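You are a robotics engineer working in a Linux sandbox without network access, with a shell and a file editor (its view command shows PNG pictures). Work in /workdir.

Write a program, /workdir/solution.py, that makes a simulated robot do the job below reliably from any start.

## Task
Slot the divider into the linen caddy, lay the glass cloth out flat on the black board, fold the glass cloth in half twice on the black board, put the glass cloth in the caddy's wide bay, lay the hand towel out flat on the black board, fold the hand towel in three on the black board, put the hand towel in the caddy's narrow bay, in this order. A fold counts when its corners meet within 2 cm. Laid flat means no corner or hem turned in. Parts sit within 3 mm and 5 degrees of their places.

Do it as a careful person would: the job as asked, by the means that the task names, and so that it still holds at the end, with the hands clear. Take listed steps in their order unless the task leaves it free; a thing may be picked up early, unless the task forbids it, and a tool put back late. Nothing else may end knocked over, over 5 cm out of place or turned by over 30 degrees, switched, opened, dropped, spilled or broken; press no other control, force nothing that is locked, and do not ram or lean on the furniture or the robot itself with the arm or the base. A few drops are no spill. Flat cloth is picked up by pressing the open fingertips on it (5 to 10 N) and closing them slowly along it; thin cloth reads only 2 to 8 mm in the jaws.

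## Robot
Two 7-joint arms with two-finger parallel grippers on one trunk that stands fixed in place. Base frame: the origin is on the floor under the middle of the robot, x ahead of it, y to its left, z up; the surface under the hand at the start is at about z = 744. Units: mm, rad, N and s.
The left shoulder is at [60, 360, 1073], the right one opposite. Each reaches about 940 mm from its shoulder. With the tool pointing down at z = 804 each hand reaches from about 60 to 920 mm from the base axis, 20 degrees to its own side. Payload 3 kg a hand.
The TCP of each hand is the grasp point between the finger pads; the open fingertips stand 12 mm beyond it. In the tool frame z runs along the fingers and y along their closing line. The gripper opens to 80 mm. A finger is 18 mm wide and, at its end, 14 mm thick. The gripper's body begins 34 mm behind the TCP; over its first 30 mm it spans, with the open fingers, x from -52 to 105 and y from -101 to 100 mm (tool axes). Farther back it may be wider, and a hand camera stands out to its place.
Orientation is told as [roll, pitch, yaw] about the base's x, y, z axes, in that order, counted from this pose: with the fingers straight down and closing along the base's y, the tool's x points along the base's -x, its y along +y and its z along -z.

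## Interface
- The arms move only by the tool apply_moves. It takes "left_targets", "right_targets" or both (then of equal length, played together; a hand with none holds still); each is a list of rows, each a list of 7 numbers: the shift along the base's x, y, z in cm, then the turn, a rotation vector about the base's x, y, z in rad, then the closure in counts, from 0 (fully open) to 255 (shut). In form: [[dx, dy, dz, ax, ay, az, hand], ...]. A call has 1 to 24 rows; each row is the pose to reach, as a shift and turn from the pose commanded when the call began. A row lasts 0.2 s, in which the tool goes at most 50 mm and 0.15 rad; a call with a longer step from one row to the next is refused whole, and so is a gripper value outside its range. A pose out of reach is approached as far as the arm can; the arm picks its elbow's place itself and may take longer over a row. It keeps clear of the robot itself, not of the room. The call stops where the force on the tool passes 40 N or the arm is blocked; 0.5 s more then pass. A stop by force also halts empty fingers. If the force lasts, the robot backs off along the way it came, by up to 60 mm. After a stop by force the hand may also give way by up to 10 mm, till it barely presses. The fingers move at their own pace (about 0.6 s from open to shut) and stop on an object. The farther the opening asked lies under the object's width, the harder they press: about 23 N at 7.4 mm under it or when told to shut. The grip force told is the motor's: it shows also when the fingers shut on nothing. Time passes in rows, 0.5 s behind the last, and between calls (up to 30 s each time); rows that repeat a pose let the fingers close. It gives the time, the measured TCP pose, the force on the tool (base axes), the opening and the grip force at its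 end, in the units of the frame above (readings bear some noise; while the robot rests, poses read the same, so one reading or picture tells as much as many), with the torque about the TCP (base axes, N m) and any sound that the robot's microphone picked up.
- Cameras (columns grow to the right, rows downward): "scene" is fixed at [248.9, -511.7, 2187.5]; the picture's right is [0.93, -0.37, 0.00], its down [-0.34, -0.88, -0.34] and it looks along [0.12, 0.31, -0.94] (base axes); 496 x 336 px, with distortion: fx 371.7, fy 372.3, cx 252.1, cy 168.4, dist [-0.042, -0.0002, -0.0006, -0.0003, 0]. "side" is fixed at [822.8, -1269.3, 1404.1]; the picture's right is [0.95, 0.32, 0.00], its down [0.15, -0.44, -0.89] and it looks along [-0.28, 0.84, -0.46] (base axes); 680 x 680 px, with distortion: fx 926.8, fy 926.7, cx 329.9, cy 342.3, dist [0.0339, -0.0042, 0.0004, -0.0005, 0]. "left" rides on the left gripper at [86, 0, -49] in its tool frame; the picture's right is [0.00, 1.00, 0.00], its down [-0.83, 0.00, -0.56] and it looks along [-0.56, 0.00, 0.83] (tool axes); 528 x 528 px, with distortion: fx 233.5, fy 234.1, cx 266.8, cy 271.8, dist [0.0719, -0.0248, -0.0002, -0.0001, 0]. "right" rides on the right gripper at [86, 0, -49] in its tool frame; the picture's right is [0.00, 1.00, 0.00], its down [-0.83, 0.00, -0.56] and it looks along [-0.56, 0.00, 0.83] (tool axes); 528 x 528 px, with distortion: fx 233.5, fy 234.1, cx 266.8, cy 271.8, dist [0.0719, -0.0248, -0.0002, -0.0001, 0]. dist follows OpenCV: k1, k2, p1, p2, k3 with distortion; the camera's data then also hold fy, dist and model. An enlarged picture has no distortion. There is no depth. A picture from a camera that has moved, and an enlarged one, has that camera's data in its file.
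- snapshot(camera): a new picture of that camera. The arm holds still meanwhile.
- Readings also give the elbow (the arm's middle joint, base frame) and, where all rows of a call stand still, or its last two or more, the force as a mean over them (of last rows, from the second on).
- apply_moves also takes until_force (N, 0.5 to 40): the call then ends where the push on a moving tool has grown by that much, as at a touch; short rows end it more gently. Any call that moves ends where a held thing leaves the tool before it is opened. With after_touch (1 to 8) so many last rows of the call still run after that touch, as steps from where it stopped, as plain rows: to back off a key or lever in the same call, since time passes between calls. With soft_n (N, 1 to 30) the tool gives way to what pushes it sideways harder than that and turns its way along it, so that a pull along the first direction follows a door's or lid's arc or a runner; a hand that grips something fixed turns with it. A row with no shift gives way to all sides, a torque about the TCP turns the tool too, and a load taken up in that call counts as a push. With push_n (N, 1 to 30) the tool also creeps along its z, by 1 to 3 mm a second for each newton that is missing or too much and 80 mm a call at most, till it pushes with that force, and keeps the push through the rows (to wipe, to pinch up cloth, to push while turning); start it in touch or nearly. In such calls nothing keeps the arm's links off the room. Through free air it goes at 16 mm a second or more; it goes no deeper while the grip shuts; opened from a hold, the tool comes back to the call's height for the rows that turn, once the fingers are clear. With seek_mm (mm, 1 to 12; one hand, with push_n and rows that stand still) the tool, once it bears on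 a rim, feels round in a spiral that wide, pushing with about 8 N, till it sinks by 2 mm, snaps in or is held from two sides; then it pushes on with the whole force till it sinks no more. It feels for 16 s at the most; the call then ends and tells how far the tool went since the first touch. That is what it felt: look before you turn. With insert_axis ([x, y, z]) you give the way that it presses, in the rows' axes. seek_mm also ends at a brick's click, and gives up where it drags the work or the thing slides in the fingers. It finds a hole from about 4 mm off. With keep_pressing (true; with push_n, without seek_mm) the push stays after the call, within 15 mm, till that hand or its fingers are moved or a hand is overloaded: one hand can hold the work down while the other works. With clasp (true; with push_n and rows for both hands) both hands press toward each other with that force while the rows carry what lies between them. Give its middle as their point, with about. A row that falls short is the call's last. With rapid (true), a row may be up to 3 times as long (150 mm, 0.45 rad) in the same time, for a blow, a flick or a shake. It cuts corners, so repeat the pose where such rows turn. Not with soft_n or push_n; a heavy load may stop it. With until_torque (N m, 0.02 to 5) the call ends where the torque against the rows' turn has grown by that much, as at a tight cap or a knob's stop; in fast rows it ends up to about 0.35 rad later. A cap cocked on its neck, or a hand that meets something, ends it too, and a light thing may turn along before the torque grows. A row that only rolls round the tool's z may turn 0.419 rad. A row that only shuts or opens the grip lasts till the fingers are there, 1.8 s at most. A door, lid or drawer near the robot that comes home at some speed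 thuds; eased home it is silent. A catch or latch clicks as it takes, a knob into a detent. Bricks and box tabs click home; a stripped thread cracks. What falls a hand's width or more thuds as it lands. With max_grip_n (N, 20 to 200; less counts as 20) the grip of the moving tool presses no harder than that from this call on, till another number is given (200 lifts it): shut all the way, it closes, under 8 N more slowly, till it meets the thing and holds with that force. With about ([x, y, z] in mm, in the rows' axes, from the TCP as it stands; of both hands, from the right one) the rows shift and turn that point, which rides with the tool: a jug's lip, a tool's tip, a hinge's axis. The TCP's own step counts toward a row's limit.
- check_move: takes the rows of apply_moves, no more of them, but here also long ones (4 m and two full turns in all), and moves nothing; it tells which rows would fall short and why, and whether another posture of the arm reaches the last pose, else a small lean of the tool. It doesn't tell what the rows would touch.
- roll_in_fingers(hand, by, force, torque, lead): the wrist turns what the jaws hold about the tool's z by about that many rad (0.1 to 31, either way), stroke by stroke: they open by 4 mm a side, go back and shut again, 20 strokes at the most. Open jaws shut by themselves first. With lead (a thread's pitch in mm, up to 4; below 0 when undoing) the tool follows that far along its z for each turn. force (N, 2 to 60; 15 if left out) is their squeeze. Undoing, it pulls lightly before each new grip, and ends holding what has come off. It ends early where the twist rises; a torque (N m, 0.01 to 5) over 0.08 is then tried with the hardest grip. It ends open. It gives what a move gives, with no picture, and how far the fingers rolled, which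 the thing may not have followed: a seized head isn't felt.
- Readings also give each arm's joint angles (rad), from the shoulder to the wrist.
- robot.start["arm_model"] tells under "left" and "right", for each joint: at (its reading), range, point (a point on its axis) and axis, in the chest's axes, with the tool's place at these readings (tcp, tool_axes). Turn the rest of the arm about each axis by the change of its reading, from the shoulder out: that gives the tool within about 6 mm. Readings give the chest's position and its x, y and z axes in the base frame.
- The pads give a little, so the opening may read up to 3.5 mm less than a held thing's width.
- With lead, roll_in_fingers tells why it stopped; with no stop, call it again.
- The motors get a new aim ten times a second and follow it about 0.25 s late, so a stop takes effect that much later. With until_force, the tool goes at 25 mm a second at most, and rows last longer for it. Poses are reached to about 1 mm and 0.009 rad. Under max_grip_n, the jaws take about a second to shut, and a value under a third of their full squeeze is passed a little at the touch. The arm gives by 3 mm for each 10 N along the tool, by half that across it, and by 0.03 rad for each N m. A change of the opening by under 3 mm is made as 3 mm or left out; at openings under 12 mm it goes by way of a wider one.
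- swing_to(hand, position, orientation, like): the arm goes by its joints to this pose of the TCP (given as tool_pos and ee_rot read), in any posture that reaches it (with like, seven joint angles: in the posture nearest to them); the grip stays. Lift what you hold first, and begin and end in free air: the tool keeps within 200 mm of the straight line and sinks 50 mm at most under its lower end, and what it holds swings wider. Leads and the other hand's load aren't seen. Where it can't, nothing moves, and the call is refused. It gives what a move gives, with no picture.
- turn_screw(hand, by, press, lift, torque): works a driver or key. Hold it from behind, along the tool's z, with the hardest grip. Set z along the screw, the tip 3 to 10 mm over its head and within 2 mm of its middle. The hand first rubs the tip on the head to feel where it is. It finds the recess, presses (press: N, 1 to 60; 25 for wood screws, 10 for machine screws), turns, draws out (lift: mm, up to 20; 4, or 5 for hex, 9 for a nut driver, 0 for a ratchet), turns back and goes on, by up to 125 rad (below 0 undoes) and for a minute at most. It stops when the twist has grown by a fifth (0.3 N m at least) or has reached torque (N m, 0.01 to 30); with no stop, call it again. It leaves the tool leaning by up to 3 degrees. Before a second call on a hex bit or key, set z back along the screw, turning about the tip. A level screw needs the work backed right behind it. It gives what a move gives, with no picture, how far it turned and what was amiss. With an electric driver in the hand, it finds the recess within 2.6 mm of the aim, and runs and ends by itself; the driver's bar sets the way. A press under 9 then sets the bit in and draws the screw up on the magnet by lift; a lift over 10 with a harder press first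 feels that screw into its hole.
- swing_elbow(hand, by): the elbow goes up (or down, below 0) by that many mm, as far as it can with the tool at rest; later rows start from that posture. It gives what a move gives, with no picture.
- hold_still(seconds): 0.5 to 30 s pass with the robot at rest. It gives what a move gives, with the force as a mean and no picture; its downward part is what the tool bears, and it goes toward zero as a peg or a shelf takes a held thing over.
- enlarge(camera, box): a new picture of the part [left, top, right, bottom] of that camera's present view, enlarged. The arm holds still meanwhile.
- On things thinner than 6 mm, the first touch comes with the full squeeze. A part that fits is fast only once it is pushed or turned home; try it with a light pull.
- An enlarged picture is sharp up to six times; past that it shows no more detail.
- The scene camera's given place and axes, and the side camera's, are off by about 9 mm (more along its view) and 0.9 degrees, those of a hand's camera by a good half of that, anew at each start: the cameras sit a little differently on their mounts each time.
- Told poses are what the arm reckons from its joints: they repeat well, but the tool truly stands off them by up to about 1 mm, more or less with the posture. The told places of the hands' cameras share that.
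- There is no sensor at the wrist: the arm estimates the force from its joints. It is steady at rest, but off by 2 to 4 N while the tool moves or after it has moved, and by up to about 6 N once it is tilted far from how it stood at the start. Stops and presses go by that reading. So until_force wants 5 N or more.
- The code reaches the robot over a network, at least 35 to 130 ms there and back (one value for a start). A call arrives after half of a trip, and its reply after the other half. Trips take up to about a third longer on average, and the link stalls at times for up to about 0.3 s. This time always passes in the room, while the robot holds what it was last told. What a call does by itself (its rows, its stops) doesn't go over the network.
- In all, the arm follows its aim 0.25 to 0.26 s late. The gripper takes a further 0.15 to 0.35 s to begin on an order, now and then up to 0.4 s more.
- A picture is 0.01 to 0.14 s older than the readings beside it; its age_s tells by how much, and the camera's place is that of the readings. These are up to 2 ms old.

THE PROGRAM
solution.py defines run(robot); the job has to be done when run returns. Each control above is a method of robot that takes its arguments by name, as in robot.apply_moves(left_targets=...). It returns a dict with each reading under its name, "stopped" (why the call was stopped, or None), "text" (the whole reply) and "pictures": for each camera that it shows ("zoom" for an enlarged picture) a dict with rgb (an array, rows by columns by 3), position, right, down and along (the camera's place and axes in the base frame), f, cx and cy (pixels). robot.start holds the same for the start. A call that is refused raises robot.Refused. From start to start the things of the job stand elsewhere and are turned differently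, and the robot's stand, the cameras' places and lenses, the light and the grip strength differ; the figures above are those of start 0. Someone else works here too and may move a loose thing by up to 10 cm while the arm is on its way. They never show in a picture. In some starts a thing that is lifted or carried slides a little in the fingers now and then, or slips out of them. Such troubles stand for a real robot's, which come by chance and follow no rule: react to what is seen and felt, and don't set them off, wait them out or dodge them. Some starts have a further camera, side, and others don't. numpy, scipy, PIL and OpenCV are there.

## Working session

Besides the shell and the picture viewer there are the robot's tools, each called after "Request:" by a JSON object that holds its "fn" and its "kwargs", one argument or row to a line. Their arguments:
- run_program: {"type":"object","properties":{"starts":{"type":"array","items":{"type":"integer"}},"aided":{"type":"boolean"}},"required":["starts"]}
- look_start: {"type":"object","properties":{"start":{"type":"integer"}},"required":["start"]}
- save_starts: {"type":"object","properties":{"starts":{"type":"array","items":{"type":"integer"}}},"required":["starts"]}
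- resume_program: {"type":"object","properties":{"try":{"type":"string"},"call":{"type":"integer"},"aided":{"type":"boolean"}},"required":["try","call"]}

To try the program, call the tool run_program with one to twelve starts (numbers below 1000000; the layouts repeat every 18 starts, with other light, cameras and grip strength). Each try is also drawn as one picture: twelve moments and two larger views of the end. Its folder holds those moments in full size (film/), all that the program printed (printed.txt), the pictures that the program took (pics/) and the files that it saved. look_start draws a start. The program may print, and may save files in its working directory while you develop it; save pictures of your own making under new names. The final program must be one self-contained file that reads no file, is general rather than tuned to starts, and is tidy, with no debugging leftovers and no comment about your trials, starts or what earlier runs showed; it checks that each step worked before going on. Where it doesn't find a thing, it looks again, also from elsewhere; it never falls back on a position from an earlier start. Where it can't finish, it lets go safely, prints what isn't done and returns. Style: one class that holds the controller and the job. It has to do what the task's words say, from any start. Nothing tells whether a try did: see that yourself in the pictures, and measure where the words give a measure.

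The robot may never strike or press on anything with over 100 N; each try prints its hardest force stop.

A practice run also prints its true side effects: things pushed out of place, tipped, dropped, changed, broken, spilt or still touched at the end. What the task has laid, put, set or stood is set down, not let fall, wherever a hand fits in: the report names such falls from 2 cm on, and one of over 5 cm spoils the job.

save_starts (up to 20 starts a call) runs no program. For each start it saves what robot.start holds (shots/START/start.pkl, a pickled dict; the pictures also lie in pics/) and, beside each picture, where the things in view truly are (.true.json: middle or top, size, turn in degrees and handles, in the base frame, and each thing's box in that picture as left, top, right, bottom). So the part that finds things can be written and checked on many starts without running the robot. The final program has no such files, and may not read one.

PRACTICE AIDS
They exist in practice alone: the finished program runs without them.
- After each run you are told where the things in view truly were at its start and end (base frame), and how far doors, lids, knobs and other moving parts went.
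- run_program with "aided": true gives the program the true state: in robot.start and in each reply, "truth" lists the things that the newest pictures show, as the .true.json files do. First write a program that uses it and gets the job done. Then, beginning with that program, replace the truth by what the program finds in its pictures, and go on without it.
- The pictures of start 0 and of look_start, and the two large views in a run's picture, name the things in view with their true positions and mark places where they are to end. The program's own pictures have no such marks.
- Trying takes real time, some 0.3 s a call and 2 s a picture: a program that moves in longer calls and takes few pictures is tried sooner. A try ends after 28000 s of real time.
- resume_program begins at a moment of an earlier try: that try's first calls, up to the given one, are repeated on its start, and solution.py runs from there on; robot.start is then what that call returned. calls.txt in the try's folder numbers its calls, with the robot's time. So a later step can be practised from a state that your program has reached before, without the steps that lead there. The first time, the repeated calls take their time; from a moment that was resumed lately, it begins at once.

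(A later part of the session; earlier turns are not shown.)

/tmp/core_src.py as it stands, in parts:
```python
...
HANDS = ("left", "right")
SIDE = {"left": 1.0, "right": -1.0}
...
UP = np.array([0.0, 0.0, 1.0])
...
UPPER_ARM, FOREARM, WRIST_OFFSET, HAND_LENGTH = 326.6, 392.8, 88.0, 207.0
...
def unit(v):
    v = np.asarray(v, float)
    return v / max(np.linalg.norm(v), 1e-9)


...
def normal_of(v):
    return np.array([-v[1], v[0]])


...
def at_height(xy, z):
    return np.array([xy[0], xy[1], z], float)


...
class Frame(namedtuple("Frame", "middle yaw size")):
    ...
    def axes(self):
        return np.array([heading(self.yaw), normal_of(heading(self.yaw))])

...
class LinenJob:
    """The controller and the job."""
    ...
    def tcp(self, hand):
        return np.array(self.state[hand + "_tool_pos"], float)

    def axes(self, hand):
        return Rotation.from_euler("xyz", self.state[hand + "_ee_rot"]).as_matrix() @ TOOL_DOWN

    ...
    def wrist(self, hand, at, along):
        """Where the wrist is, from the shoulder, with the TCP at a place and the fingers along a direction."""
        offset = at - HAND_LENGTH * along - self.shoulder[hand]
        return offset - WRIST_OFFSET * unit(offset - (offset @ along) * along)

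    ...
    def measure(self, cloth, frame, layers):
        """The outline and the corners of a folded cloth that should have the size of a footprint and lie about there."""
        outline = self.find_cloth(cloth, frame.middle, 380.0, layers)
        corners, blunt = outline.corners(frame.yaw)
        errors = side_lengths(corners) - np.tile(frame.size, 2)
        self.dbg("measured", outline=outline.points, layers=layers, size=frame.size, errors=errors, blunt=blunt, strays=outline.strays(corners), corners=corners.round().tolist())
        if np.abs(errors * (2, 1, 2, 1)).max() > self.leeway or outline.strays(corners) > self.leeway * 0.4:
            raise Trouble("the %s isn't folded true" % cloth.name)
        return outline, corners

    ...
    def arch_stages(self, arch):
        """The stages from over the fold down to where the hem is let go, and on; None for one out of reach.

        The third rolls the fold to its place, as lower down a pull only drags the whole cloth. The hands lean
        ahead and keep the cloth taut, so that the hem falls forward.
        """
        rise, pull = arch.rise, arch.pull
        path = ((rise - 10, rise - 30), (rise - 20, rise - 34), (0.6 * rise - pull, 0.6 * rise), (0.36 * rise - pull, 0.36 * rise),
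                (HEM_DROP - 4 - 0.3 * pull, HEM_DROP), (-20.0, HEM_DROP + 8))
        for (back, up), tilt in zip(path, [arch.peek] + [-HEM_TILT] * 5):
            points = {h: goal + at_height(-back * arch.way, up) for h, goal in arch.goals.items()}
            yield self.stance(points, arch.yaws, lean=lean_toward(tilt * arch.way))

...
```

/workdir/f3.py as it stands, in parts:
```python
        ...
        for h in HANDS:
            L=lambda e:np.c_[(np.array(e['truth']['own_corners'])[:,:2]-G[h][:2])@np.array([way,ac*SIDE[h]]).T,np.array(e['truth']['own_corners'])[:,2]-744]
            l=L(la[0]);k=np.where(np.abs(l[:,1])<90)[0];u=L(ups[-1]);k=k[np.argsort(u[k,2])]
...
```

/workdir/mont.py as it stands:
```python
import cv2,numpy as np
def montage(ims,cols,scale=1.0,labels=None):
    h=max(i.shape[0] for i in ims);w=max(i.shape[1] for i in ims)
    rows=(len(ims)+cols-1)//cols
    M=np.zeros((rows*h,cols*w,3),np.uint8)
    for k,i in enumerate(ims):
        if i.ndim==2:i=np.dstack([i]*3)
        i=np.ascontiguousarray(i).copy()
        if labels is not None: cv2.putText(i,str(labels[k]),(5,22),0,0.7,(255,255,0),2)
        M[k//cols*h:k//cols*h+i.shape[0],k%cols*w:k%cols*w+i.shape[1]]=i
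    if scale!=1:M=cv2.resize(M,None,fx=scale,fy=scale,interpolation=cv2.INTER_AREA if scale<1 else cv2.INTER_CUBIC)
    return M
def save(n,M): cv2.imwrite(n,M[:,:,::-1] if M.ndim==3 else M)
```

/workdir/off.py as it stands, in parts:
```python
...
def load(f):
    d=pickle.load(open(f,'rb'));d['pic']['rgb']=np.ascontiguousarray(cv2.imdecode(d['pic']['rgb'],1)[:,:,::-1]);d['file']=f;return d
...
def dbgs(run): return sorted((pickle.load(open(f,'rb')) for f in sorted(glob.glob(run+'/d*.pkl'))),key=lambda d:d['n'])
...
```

```bash
cd /workdir; ls exp; cat exp/e34.py; grep -h "peeled\|stowed\|DBG carry" runs/099*/log.txt | cut -c1-230
```

```text
ctx.py
ctx19.txt
ctx27.txt
e10.py
e11.py
e12.py
e13.py
e14.py
e15.py
e16.py
e17.py
e18.py
e19.py
e20.py
e21.py
e22.py
e23.py
e24.py
e25.py
e26.py
e27.py
e28.py
e3.py
e30.py
e31.py
e32.py
e33.py
e34.py
e4.py
e5.py
e6.py
e7.py
e8.py
e9.py
VAR=0
class Exp(Dev):
    sidepics=("peeled","carry");tries=1;rounds=1;leeway=80;fine=False
    def pinch(s,*a):
        r=super().pinch(*a);s.jaws(['right'],130);return r
    def open_ridge(s,*a):
        s.jaws(['right'],150);super().open_ridge(*a)
    def main(s):
        s.restore();c=GLASS_CLOTH;s.cur=c.name
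        o=s.find_cloth(c,s.board.middle,380.,4);P=Frame.around(o.points);P=P.facing(P.yaw+np.pi/2*np.argmax(P.size))
        if P.local(s.own(c.name).mean(0))[0]<0:P=P.facing(P.yaw+np.pi)
        s.stow(c,P._replace(size=np.array([215.,157.])))
[214 348|1429] DBG peeled {'w': 7.8} [[679, 40, 811], [653, 33, 784], [657, 47, 789], [679, 48, 809]] 0.2
[217 354|1459] DBG carry {'w': 7.0, 'shift': array([ 0.4, -2.5]), 'support': [[9, 13], [7, 0]]} [[357, -557, 1020], [341, -533, 994], [362, -534, 1000], [365, -556, 1015]] 0.06
[219 360|1486] DBG carry {'z': np.float64(750.6), 'f': array([0.4, 0.9, 3.2])} [[541, -555, 766], [512, -529, 747], [545, -534, 747], [548, -555, 763]] 0.22
[221 363|1499] DBG carry {'z': np.float64(750.6), 'f': array([0.3, 0.6, 0.5])} [[482, -567, 766], [465, -529, 747], [493, -549, 747], [490, -567, 752]] 0.24
[226 367|1509] DBG stowed {'over': np.float64(-7.69), 'size': array([223. , 161.1]), 'was': array([220.1, 154.4]), 'area': np.float64(0.95)} [[489, -568, 759], [469, -532, 747], [498, -550, 747], [496, -569, 753]] 0.25
[323 503|1919] DBG peeled {'w': 8.6} [[603, -78, 776], [572, 133, 818], [508, 114, 813], [522, -92, 767]] 0.28
[326 509|1946] DBG carry {'w': 7.8, 'shift': array([ 0.1, -0.1]), 'support': [[12, 9], [0, 13]]} [[567, -227, 851], [522, -264, 1070], [539, -319, 1063], [603, -308, 835]] 0.09
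[328 515|1979] DBG carry {'z': np.float64(758.2), 'f': array([3. , 0.1, 3.5])} [[529, -229, 750], [300, -267, 782], [316, -322, 771], [536, -293, 771]] 0.32
[330 518|1995] DBG carry {'z': np.float64(758.2), 'f': array([0.3, 0.5, 2.9])} [[570, -229, 749], [343, -255, 756], [358, -325, 764], [572, -295, 766]] 0.31
[335 523|2006] DBG stowed {'over': np.float64(14.18), 'size': array([257. , 126.3]), 'was': array([261.8, 119.7]), 'area': np.float64(0.95)} [[570, -229, 749], [329, -254, 754], [347, -329, 763], [572, -295, 766]] 0.33
[243 404|1533] DBG peeled {'w': 4.1} [[475, -96, 800], [492, -82, 799], [462, -91, 752], [479, -54, 814]] 0.23
[246 412|1568] DBG carry {'w': 4.1, 'shift': array([-1.1,  0. ]), 'support': [[8, 7], [0, 0]]} [[621, -491, 1019], [641, -499, 1016], [592, -640, 873], [661, -479, 1024]] 0.12
[248 417|1602] DBG carry {'z': np.float64(752.6), 'f': array([ 0.2, -0.4,  0.7])} [[448, -475, 757], [467, -493, 751], [553, -503, 747], [486, -477, 771]] 0.24
[250 420|1613] DBG carry {'z': np.float64(752.6), 'f': array([-2. ,  0.3,  0.2])} [[478, -453, 749], [484, -472, 747], [580, -501, 747], [516, -484, 761]] 0.27
[255 425|1623] DBG stowed {'over': np.float64(3.1), 'size': array([238.4, 179.9]), 'was': array([225.6, 154.7]), 'area': np.float64(1.01)} [[477, -452, 748], [483, -471, 747], [580, -501, 747], [514, -482, 761]] 0.27
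[355 571|2069] DBG peeled {'w': 8.9} [[608, 30, 821], [623, -170, 779], [705, -152, 771], [666, 55, 820]] 0.26
[358 576|2097] DBG carry {'w': 8.1, 'shift': array([-0.9,  0.9]), 'support': [[11, 8], [0, 12]]} [[691, -371, 1069], [758, -393, 838], [727, -310, 842], [669, -312, 1056]] 0.1
[360 583|2130] DBG carry {'z': np.float64(759.0), 'f': array([0.8, 0.6, 2.7])} [[471, -370, 782], [693, -405, 754], [681, -299, 760], [452, -314, 762]] 0.31
[362 586|2144] DBG carry {'z': np.float64(759.0), 'f': array([-2.5,  1.5,  1.3])} [[509, -373, 774], [720, -407, 751], [718, -300, 758], [503, -302, 755]] 0.29
[367 590|2155] DBG stowed {'over': np.float64(6.2), 'size': array([247.6, 123.9]), 'was': array([261.1, 106. ]), 'area': np.float64(0.99)} [[496, -376, 771], [720, -407, 751], [718, -300, 758], [489, -303, 752]] 0.32
[256 414|1571] DBG peeled {'w': 7.0} [[662, -88, 795], [660, -57, 839], [667, -88, 808], [655, -85, 802]] 0.21
[259 421|1601] DBG carry {'w': 6.7, 'shift': array([ -0.8, 101.2]), 'support': [[4, 4], [1, 0]]} [[607, -549, 1001], [627, -544, 1043], [604, -552, 1010], [602, -535, 1003]] 0.08
[261 426|1633] DBG carry {'z': np.float64(753.0), 'f': array([ 1.6, -1.2,  2.4])} [[421, -546, 747], [439, -539, 795], [416, -550, 766], [416, -528, 753]] 0.24
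[263 430|1647] DBG carry {'z': np.float64(753.0), 'f': array([-1.6,  1.3, -1.1])} [[427, -550, 747], [434, -544, 789], [421, -553, 747], [421, -531, 747]] 0.24
[268 435|1659] DBG stowed {'over': np.float64(-10.5), 'size': array([218.9, 157.7]), 'was': array([219.7, 154.7]), 'area': np.float64(0.85)} [[427, -553, 747], [421, -554, 768], [417, -567, 747], [414, -545, 750]] 0.25
[397 630|2253] DBG peeled {'w': 9.0} [[645, 142, 826], [626, -62, 771], [539, -53, 756], [579, 155, 829]] 0.27
[400 636|2282] DBG carry {'w': 8.0, 'shift': array([ 0.6, -0.7]), 'support': [[0, 21], [0, 18]]} [[419, -337, 1079], [365, -290, 844], [411, -211, 867], [437, -259, 1074]] 0.09
[402 642|2312] DBG carry {'z': np.float64(759.6), 'f': array([-2.2,  0.1,  3.6])} [[649, -334, 788], [426, -301, 764], [448, -229, 762], [669, -269, 791]] 0.31
[404 645|2327] DBG carry {'z': np.float64(759.6), 'f': array([ 1.5, -1. ,  1.1])} [[611, -347, 774], [389, -303, 764], [406, -229, 766], [635, -261, 754]] 0.32
[409 651|2337] DBG stowed {'over': np.float64(0.11), 'size': array([247.3, 122.8]), 'was': array([261.9, 115.1]), 'area': np.float64(0.92)} [[619, -351, 772], [389, -303, 764], [406, -229, 766], [644, -260, 752]] 0.34
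[299 518|1920] DBG peeled {'w': 4.3} [[413, -156, 788], [388, -136, 800], [442, -207, 814], [394, -143, 749]] 0.23
[302 525|1963] DBG carry {'w': 4.3, 'shift': array([-0.4, -0.4]), 'support': [[18, 5], [9, 0]]} [[555, -879, 988], [523, -868, 987], [621, -873, 1019], [567, -814, 866]] 0.12
[304 530|1993] DBG carry {'z': np.float64(752.5), 'f': array([ 0.3, -0.2,  0.1])} [[375, -889, 747], [350, -903, 747], [392, -918, 777], [463, -814, 747]] 0.26
[306 533|2006] DBG carry {'z': np.float64(752.5), 'f': array([-1.7, -0.1, -1.5])} [[403, -899, 747], [376, -919, 752], [401, -902, 763], [479, -813, 747]] 0.27
[311 538|2017] DBG stowed {'over': np.float64(2.99), 'size': array([144.8, 179.8]), 'was': array([223.7, 149. ]), 'area': np.float64(0.48)} [[403, -899, 747], [376, -921, 754], [399, -904, 761], [477, -813, 747]] 0.27
[223 384|1372] DBG peeled {'w': 8.4} [[638, -397, 788], [633, -360, 846], [655, -395, 807], [641, -392, 812]] 0.21
[226 391|1433] DBG carry {'w': 7.3, 'shift': array([-0.1, 94.3]), 'support': [[8, 7], [1, 0]]} [[494, -948, 991], [532, -928, 1047], [490, -956, 1011], [491, -943, 1014]] 0.08
[228 397|1463] DBG carry {'z': np.float64(751.5), 'f': array([ 0.2, -0.8,  0.9])} [[317, -948, 747], [343, -929, 804], [314, -951, 759], [313, -939, 762]] 0.23
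[230 400|1478] DBG carry {'z': np.float64(751.5), 'f': array([ 0.2, -0.7,  0.2])} [[373, -956, 747], [361, -957, 768], [359, -972, 747], [357, -959, 748]] 0.26
[235 405|1489] DBG stowed {'over': np.float64(-0.78), 'size': array([212.2, 153.6]), 'was': array([216.3, 153.6]), 'area': np.float64(0.86)} [[372, -956, 747], [361, -958, 769], [359, -973, 747], [357, -960, 748]] 0.26
[535 813|2573] DBG peeled {'w': 9.6} [[419, -263, 818], [511, -434, 766], [449, -481, 762], [365, -291, 830]] 0.26
[538 818|2595] DBG carry {'w': 9.2, 'shift': array([ 1.3, -2.1]), 'support': [[11, 8], [0, 13]]} [[522, -685, 1066], [593, -688, 850], [561, -761, 849], [520, -744, 1075]] 0.1
[540 824|2634] DBG carry {'z': np.float64(756.9), 'f': array([1. , 0.1, 2.2])} [[298, -682, 775], [503, -727, 759], [523, -772, 763], [302, -743, 789]] 0.29
[542 827|2648] DBG carry {'z': np.float64(756.9), 'f': array([-1.1, -0.6,  3.1])} [[342, -663, 769], [544, -729, 759], [561, -774, 761], [339, -748, 766]] 0.3
[547 832|2657] DBG stowed {'over': np.float64(8.84), 'size': array([250.4, 120.9]), 'was': array([258.7, 108.7]), 'area': np.float64(0.96)} [[333, -659, 768], [544, -729, 759], [561, -774, 761], [329, -748, 762]] 0.31
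[212 363|1396] DBG peeled {'w': 6.3} [[491, -70, 786], [457, -64, 814], [466, -91, 827], [491, -81, 803]] 0.22
[215 370|1453] DBG carry {'w': 5.9, 'shift': array([-0.4, -0. ]), 'support': [[2, 6], [0, 0]]} [[655, -502, 995], [727, -509, 984], [623, -489, 1025], [648, -502, 1014]] 0.08
[217 376|1483] DBG carry {'z': np.float64(751.5), 'f': array([-0.6, -0.1,  0.9])} [[489, -487, 747], [480, -465, 769], [457, -481, 747], [477, -494, 750]] 0.22
[219 379|1499] DBG carry {'z': np.float64(751.5), 'f': array([-1.1, -1.2, -0.4])} [[508, -488, 747], [527, -461, 754], [504, -451, 747], [515, -482, 747]] 0.24
[224 384|1508] DBG stowed {'over': np.float64(-7.21), 'size': array([213.2, 155.7]), 'was': array([220.3, 155. ]), 'area': np.float64(0.86)} [[507, -487, 747], [525, -459, 754], [503, -449, 747], [514, -481, 747]] 0.24
[363 604|2180] DBG peeled {'w': 9.6} [[709, 64, 765], [712, -133, 834], [656, -142, 818], [627, 55, 766]] 0.26
[366 610|2212] DBG carry {'w': 8.9, 'shift': array([-0.3, -1.7]), 'support': [[6, 11], [0, 15]]} [[441, -308, 842], [478, -301, 1075], [482, -369, 1061], [420, -383, 851]] 0.08
[368 617|2242] DBG carry {'z': np.float64(756.9), 'f': array([-1.4, -2.2,  3.3])} [[480, -305, 753], [711, -310, 781], [703, -363, 774], [490, -366, 761]] 0.29
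[370 620|2257] DBG carry {'z': np.float64(756.9), 'f': array([ 1.1, -0.2,  2.5])} [[440, -313, 750], [662, -296, 771], [673, -372, 772], [448, -372, 761]] 0.3
[375 625|2268] DBG stowed {'over': np.float64(0.04), 'size': array([248.5, 119. ]), 'was': array([258.9, 114. ]), 'area': np.float64(0.89)} [[440, -313, 749], [671, -294, 770], [683, -375, 770], [448, -373, 761]] 0.31
```

```bash
cd /workdir && cat > f4.py <<'E'
from off import *
np.set_printoptions(precision=0,suppress=True,linewidth=220)
# first folds: lengths of lower / top layer from the crease (outline) per side
for run in sorted(sum((glob.glob('runs/'+g) for g in sys.argv[1].split(',')),[])):
    D=dbgs(run)
    for i,d in enumerate(D):
        if d['tag']!='fold down':continue
        ups=[e for e in D if e['tag']=='fold up' and d['n']-8<e['n']<d['n']]
        me=[e for e in D if e['tag']=='measured' and d['n']<e['n']<d['n']+25]
        if not(ups and me) or me[0]['layers']!=2 or d['truth']['name'][0]!='g':continue
        m=me[0];way=d['way'];ac=normal_of(way);U=np.array(ups[-1]['truth']['own_corners']);M=np.array(m['truth']['own_corners']);o=np.argsort(U[:,2])
        P=m['outline']@np.array([way,ac]).T;Q=M[:,:2]@np.array([way,ac]).T;mid=P[:,1].mean();txt=run[5:].replace('_start','_')
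        def back(y):
            k=np.abs(P[:,1]-y)<8;return P[k,0].min(),P[k,0].max()
        try:
          for k in o[:2]:
            t=min(o[2:],key=lambda j:abs(Q[j,1]-Q[k,1]));sg=np.sign(Q[k,1]-mid);c=back(mid+sg*135)[0]
            txt+=' | low %3.0f top %3.0f sum %3.0f e %3.0f z %2.0f %2.0f'%(Q[k,0]-c,Q[t,0]-c,Q[k,0]+Q[t,0]-2*c,Q[t,0]-Q[k,0],M[k,2]-744,M[t,2]-744)
          print(txt,'| prof',np.array([np.diff(back(mid+y))[0] for y in (-120,-60,0,60,120)]))
        except ValueError: print(txt,'?')
E
python3 f4.py '078*,081*,083*,091*,099*'
```

```text
099_72 | low 211 top 217 sum 428 e   6 z  1  4 | low 210 top 208 sum 418 e  -2 z  1 11 | prof [220. 217. 221. 219. 219.]
099_73 | low 195 top 218 sum 414 e  23 z  1  4 | low 200 top 220 sum 420 e  19 z  5  3 | prof [223. 222. 223. 224. 223.]
099_75 | low 209 top 217 sum 426 e   9 z  1  5 | low 212 top 215 sum 427 e   4 z  1  9 | prof [217. 215. 217. 217. 217.]
099_75 | low 194 top 195 sum 390 e   1 z  1 16 | low 215 top 217 sum 432 e   3 z  1 14 | prof [207. 213. 218. 220. 223.]
099_76 | low 203 top 221 sum 424 e  18 z  4  6 | low 204 top 225 sum 429 e  21 z  4  4 | prof [219. 217. 218. 218. 221.]
099_78 | low 209 top 218 sum 428 e   9 z  1 18 | low 203 top 221 sum 423 e  18 z  2  5 | prof [220. 217. 217. 217. 218.]
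099_80 | low 200 top 224 sum 424 e  24 z  1  5 | low 202 top 212 sum 413 e  10 z  1  4 | prof [223. 221. 219. 217. 217.]
099_82 | low 160 top 227 sum 387 e  67 z  1  1 | low 214 top 218 sum 433 e   4 z  1  8 | prof [225. 222. 218. 217. 217.]
099_86 | low 211 top 213 sum 424 e   2 z  1  7 | low 206 top 213 sum 419 e   7 z  8 23 | prof [214. 217. 218. 215. 216.]
099_87 | low 205 top 225 sum 430 e  19 z  1  2 | low 202 top 218 sum 420 e  16 z  2  5 | prof [215. 216. 219. 222. 224.]
099_88 | low 204 top 208 sum 411 e   4 z  1  6 | low 215 top 216 sum 431 e   2 z  1  8 | prof [211. 218. 218. 216. 217.]
099_89 | low 212 top 212 sum 425 e   0 z  1  3 | low 189 top 218 sum 406 e  29 z  1  3 | prof [221. 218. 216. 215. 215.]
```

```bash
cd /workdir && cat > /tmp/q.py <<'E'
from off import *
j=LinenJob.__new__(LinenJob);j.shoulder={h:np.array([60,360*SIDE[h],1073.]) for h in HANDS}
R=[]
for run in sorted(glob.glob('runs/099_start7[23]')+glob.glob('runs/099_start8[69]')):
    for f in sorted(glob.glob(run+'/p*.pkl')):
        j.state=pickle.load(open(f,'rb'))['state']
        for h in HANDS:
            if h+'_joint angles' not in j.state: continue
            q=j.state[h+'_joint angles'];al=j.axes(h)[:,2]
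            w=j.wrist(h,j.tcp(h),al);span=np.linalg.norm(w);ah=unit(w)
            foot=(UPPER_ARM**2-FOREARM**2+span**2)/(2*span)
            el=foot*ah+np.sqrt(max(UPPER_ARM**2-foot**2,0))*unit(UP-ah[2]*ah)
            fo=unit(w-el);out=at_height(unit(w[:2]),0)
            R.append((np.arccos(fo@al),np.arctan2(fo@out,-fo[2])-np.arctan2(al@out,-al[2]),q[5],q[4],q[2],span))
R=np.array(R);R=R[np.argsort(R[:,1])];R=np.unique(R.round(2),axis=0);R=R[np.argsort(R[:,1])]
print(R[:30]);print(R[30::25])
print(pickle.load(open(glob.glob('shots/*/start.pkl')[0],'rb'))['arm_model']['left']['range'])
E
python3 -c "exec(open('/tmp/q.py').read())"; cat src/d_look.py | head -140
```

```text
[[  0.41  -0.37   0.32  -2.33   0.3  314.72]
 [  0.39  -0.32   0.41  -2.19   0.52 322.97]
 [  0.45  -0.31  -0.45  -0.11   0.73 295.95]
 [  0.3   -0.26   0.15  -2.32   0.05 372.3 ]
 [  0.39  -0.25   0.28  -2.1   -0.03 335.2 ]
 [  0.29  -0.23  -0.42  -0.01  -0.47 378.24]
 [  0.38  -0.23   0.19  -2.11  -0.29 335.1 ]
 [  0.33  -0.19   0.17  -2.07  -0.19 364.01]
 [  0.39  -0.18   0.21  -1.98  -0.3  343.66]
 [  0.19  -0.14  -0.35  -0.36  -0.5  426.38]
 [  0.33  -0.14   0.15  -1.93  -0.28 382.36]
 [  0.34  -0.11  -0.38  -1.17  -1.07 383.12]
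 [  0.24  -0.09   0.13  -1.92   0.26 250.89]
 [  0.18  -0.06   0.16  -1.83   0.11 448.61]
 [  0.18  -0.04   0.06  -1.8   -0.09 309.13]
 [  0.26  -0.03   0.17  -1.75   0.54 261.47]
 [  0.19  -0.02  -0.22   0.33  -0.88 315.86]
 [  0.53   0.02   0.43   1.6    0.24 306.21]
 [  0.37   0.03  -0.14  -0.45   1.52 234.08]
 [  0.15   0.04  -0.16  -0.36  -0.72 369.22]
 [  0.34   0.05   0.25  -1.57  -0.06 278.61]
 [  0.3    0.05   0.26  -1.56   0.03 470.73]
 [  0.32   0.06   0.21  -1.51  -0.24 310.41]
 [  0.34   0.07   0.37  -1.58   0.18 463.59]
 [  0.35   0.07   0.26  -1.52  -0.36 280.81]
 [  0.52   0.08   0.06   1.09   1.   321.61]
 [  0.21   0.1    0.14  -1.4    0.13 393.97]
 [  0.35   0.11   0.24  -1.42  -0.3  329.5 ]
 [  0.39   0.12   0.3   -1.45  -0.32 292.47]
 [  0.38   0.14   0.14  -1.22  -1.   333.24]]
[[  0.38   0.22   0.31  -1.23   0.12 424.13]
 [  0.64   0.64   0.42  -0.04   0.5  310.34]
 [  0.79   0.73  -0.57  -2.48  -0.14 154.35]
 [  0.85   0.79  -0.57  -2.62  -0.35 160.74]
 [  0.87   0.87   0.66  -0.13   0.31 527.07]
 [  1.11   1.11   0.9   -0.08   0.21 524.96]
 [  1.22   1.22   1.01  -0.03   0.1  594.34]
 [  1.25   1.25   1.03  -0.05  -0.2  430.98]
 [  1.32   1.28   1.1   -0.39   1.02 645.6 ]
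 [  1.29   1.29   1.14  -0.34  -0.6  377.34]
 [  1.3    1.3    1.09  -0.1   -0.18 378.42]
 [  1.3    1.3    1.1    0.16   0.31 378.34]
 [  1.3    1.3    1.1   -0.18  -0.34 378.33]
 [  1.3    1.3    1.11  -0.22  -0.42 378.95]
 [  1.3    1.3    1.14  -0.33  -0.61 380.07]
 [  1.3    1.3    1.24  -0.56  -0.85 377.64]
 [  1.3    1.3    1.1   -0.19  -0.36 377.85]
 [  1.32   1.32   1.38   0.69   0.82 310.68]
 [  1.43   1.43   1.22   0.11  -0.01 691.54]
 [  1.62   1.62   1.51   0.42   1.43 489.22]
 [  1.76   1.76   1.56  -0.05   0.24 638.95]
 [  1.87   1.87   1.66   0.01  -0.22 572.48]
 [  1.93   1.93   1.72   0.09  -0.16 683.57]
 [  2.     2.     1.78   0.01  -0.12 596.84]]
[[-2.86234, 2.86234], [-1.72788, 1.72788], [-2.86234, 2.86234], [0.10472, 3.03687], [-2.86234, 2.86234], [-0.57596, 3.12414], [-3.64774, 2.07694]]

    # ------------------------------------------------------------------ looking

    def picture(self, camera):
        """A new view, its colours scaled so that the board is neutral and the table's green reads 100."""
        view = View(self.robot.snapshot(camera=camera)["pictures"][camera], self.mount.get(camera), self.tint.get(camera, 1.0))
        if self.tint:
            rgb = view.rgb
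            top = is_green(cv2.blur(rgb, (5, 5))) & prism_mask(view, self.table, TABLE_Z, TABLE_Z)
            if top.sum() > 200:
                view.gain = view.gain * 100 / np.percentile(rgb[top][:, 1], 60)
        return view

    def enlarged(self, camera, view, points, z, margin):
        """A closer view of the part of a view that holds these points."""
        pixels = np.vstack([view.pixels(points + margin * heading(a), z) for a in np.arange(8) * np.pi / 4])
        box = np.concatenate([np.clip(pixels.min(axis=0), 0, view.size), np.clip(pixels.max(axis=0), 0, view.size)])
        reply = self.robot.enlarge(camera=camera, box=[int(v) for v in box])
        return View(reply["pictures"]["zoom"], self.mount.get(camera), view.gain)

    def view_pose(self, hand, target, height, twists=(0.0, 0.5, -0.5)):
        """A pose from which a hand's camera looks down on a place, and how far it has to stand off."""
        bearing = self.bearing(hand, target)
        for back in (0, -40, 40, -80, 80, -120, 120, -160, 160, 200, 240, 280, 320, 360, 400, 450, 500, 600):
            for tilt in (0.35, 0.2, 0.05):
                for yaw in bearing - SIDE[hand] * np.array(twists):
                    eye = target - heading(yaw) * height * np.tan(0.37 - tilt) - heading(bearing) * back
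                    aside = back * np.cos(yaw - bearing) / height
                    pose = self.camera_pose(hand, at_height(eye, BOARD_Z + height), yaw, tilt - 0.8 * np.arctan(aside))
                    if self.reaches(hand, pose):
                        return pose, float(np.linalg.norm(eye - target))
        raise Trouble("no view of a place from the %s hand" % hand)

    def look(self, hand, target, height, twists=(0.0, 0.5, -0.5)):
        self.travel({hand: self.view_pose(hand, target, height, twists)[0]})
        return self.picture(hand)

    def overview(self):
        self.travel({})
        return self.picture("scene")

    def find_workplace(self):
        """Find table, board and caddy, and true up the hand cameras on the board's edges."""
        scene = self.overview()
        self.table, rough, self.caddy = survey(scene)
        for hand, place in (("right", (550, -350)), ("right", (550, -650)), ("left", (550, 100))):
            if rough is None or self.caddy is None:
                table, board, caddy = survey(self.look(hand, np.array(place), 560))
                self.table, rough, self.caddy = self.table or table, rough or board, self.caddy or caddy
        if rough is None or self.caddy is None:
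            raise Trouble("the board or the caddy isn't seen")
        shots = [(hand, self.robot.start["pictures"][hand]) for hand in HANDS]
        for hand, offset, height, twist in (("left", (0, 0), 430, 0.0), ("left", (-170, 170), 230, 1.2),
                                            ("left", (60, 190), 260, -1.0), ("right", (0, 0), 430, 0.0),
                                            ("right", (-170, 130), 220, 1.4), ("right", (170, -170), 220, 2.4),
                                            ("right", (170, -170), 220, -1.2)):
            shots.append((hand, self.look(hand, rough.world(offset), height, (twist,)).picture))
        self.tint = {hand: tint_of([View(p, self.mount[hand]) for h, p in shots if h == hand], rough) for hand in HANDS}
        self.tint["scene"] = tint_of([scene], rough)
        self.board, self.mount, misfit = calibrate(shots, rough, self.mount, self.tint)
        self.log("calibrated", self.board, misfit, self.tint)
        if misfit > 1:
            raise Trouble("the board's edges aren't seen clearly")
        shift = self.board.corners()[2] - rough.corners()[2]
        self.table = self.table._replace(middle=self.table.middle + shift, yaw=self.board.yaw)
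        self.caddy = self.squared(self.caddy._replace(middle=self.caddy.middle + shift))

    @staticmethod
    def squared(caddy):
        """A rough footprint of the caddy with its true size, the first side along the slot."""
        return caddy.facing(caddy.yaw + np.pi / 2 * np.argmin(caddy.size))._replace(size=CADDY_SIZE)

    def level(self, xy, margin=0.0):
        """The height of what lies under the highest of some points."""
        return BOARD_Z if np.min(self.board.outside(xy)) < margin else TABLE_Z

    def hand_for(self, xy):
        return min(HANDS, key=lambda hand: np.linalg.norm(xy - self.shoulder[hand][:2]))

    def above(self, hand, frame, z, yaw=None):
        """The pose over a thing's middle with the jaws across its first side, as near to a yaw as can be."""
        yaw = self.bearing(hand, frame.middle) - 0.5 * SIDE[hand] if yaw is None else yaw
        at = at_height(frame.middle, z)
        return Pose(at, min(self.yaws(hand, at, frame.yaw), key=lambda y: abs(y - yaw)), 80.0, self.lean_for(hand, at))

    def look_along(self, hand, frame):
        """A view from over a thing's first axis that shows both its ends."""
        pose = self.above(hand, frame, RIM_Z + 270)
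        at = pose.at - at_height(50 * heading(pose.yaw), 0.0)
        self.travel({hand: pose._replace(at=at, lean=self.lean_for(hand, at))})
        return self.picture(hand)

    def find_caddy(self):
        """Measure the caddy from straight above; returns the view."""
        for attempt in range(5):
            view = self.look_along(self.hand_for(self.caddy.middle), self.caddy)
            caddy, support = fit_box(view, self.caddy, (110.0, 40.0, 10.0, 4.0), CADDY_LOOKS)
            self.log("caddy", caddy, support.tolist())
            moved = np.linalg.norm(caddy.middle - self.caddy.middle)
            if support.max(axis=1).min() >= 10:
                self.caddy = caddy
                if moved < 25 and (support.min() >= 6 or attempt > 1):
                    return view
            else:
                self.caddy = self.squared(survey(self.overview())[2] or self.caddy)
        raise Trouble("the caddy isn't seen clearly")

    def find_cloth(self, cloth, near=None, height=470.0, layers=1):
        """The cloth's outline, seen from above by a hand; it is sought near a place first, then everywhere."""
        places = [near, None] + [self.table.world((x, y)) for y in (450, 0, -450) for x in (-120, 120)]
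        for place in places[near is None:]:
            if place is None:
                rough = Outline.find(self.overview(), cloth, self.table, self.caddy)
                if rough is None:
                    continue
                place = rough.middle
            for rise in (0.0, 50.0, 90.0):
                hand = min(HANDS, key=lambda h: self.view_pose(h, place, height + rise)[1]
                           + 0.05 * np.linalg.norm(place - self.shoulder[h][:2]))
                view = self.look(hand, place, height + rise)
                outline = Outline.find(view, cloth, self.table, self.caddy, layers)
                other = Outline.find(view, HAND_TOWEL, self.table, self.caddy) if cloth is GLASS_CLOTH else None
                if other and (other.whole or self.heap is None):
                    self.heap = Frame.around(other.points)
                if outline is None:
                    break
                place = Frame.around(outline.points).middle
                if outline.whole:
                    close = self.enlarged(hand, view, outline.points, BOARD_Z, 25.0)
                    self.untwist()
                    return Outline.find(close, cloth, self.table, self.caddy, layers) or outline
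        raise Trouble("the %s isn't seen" % cloth.name)
```

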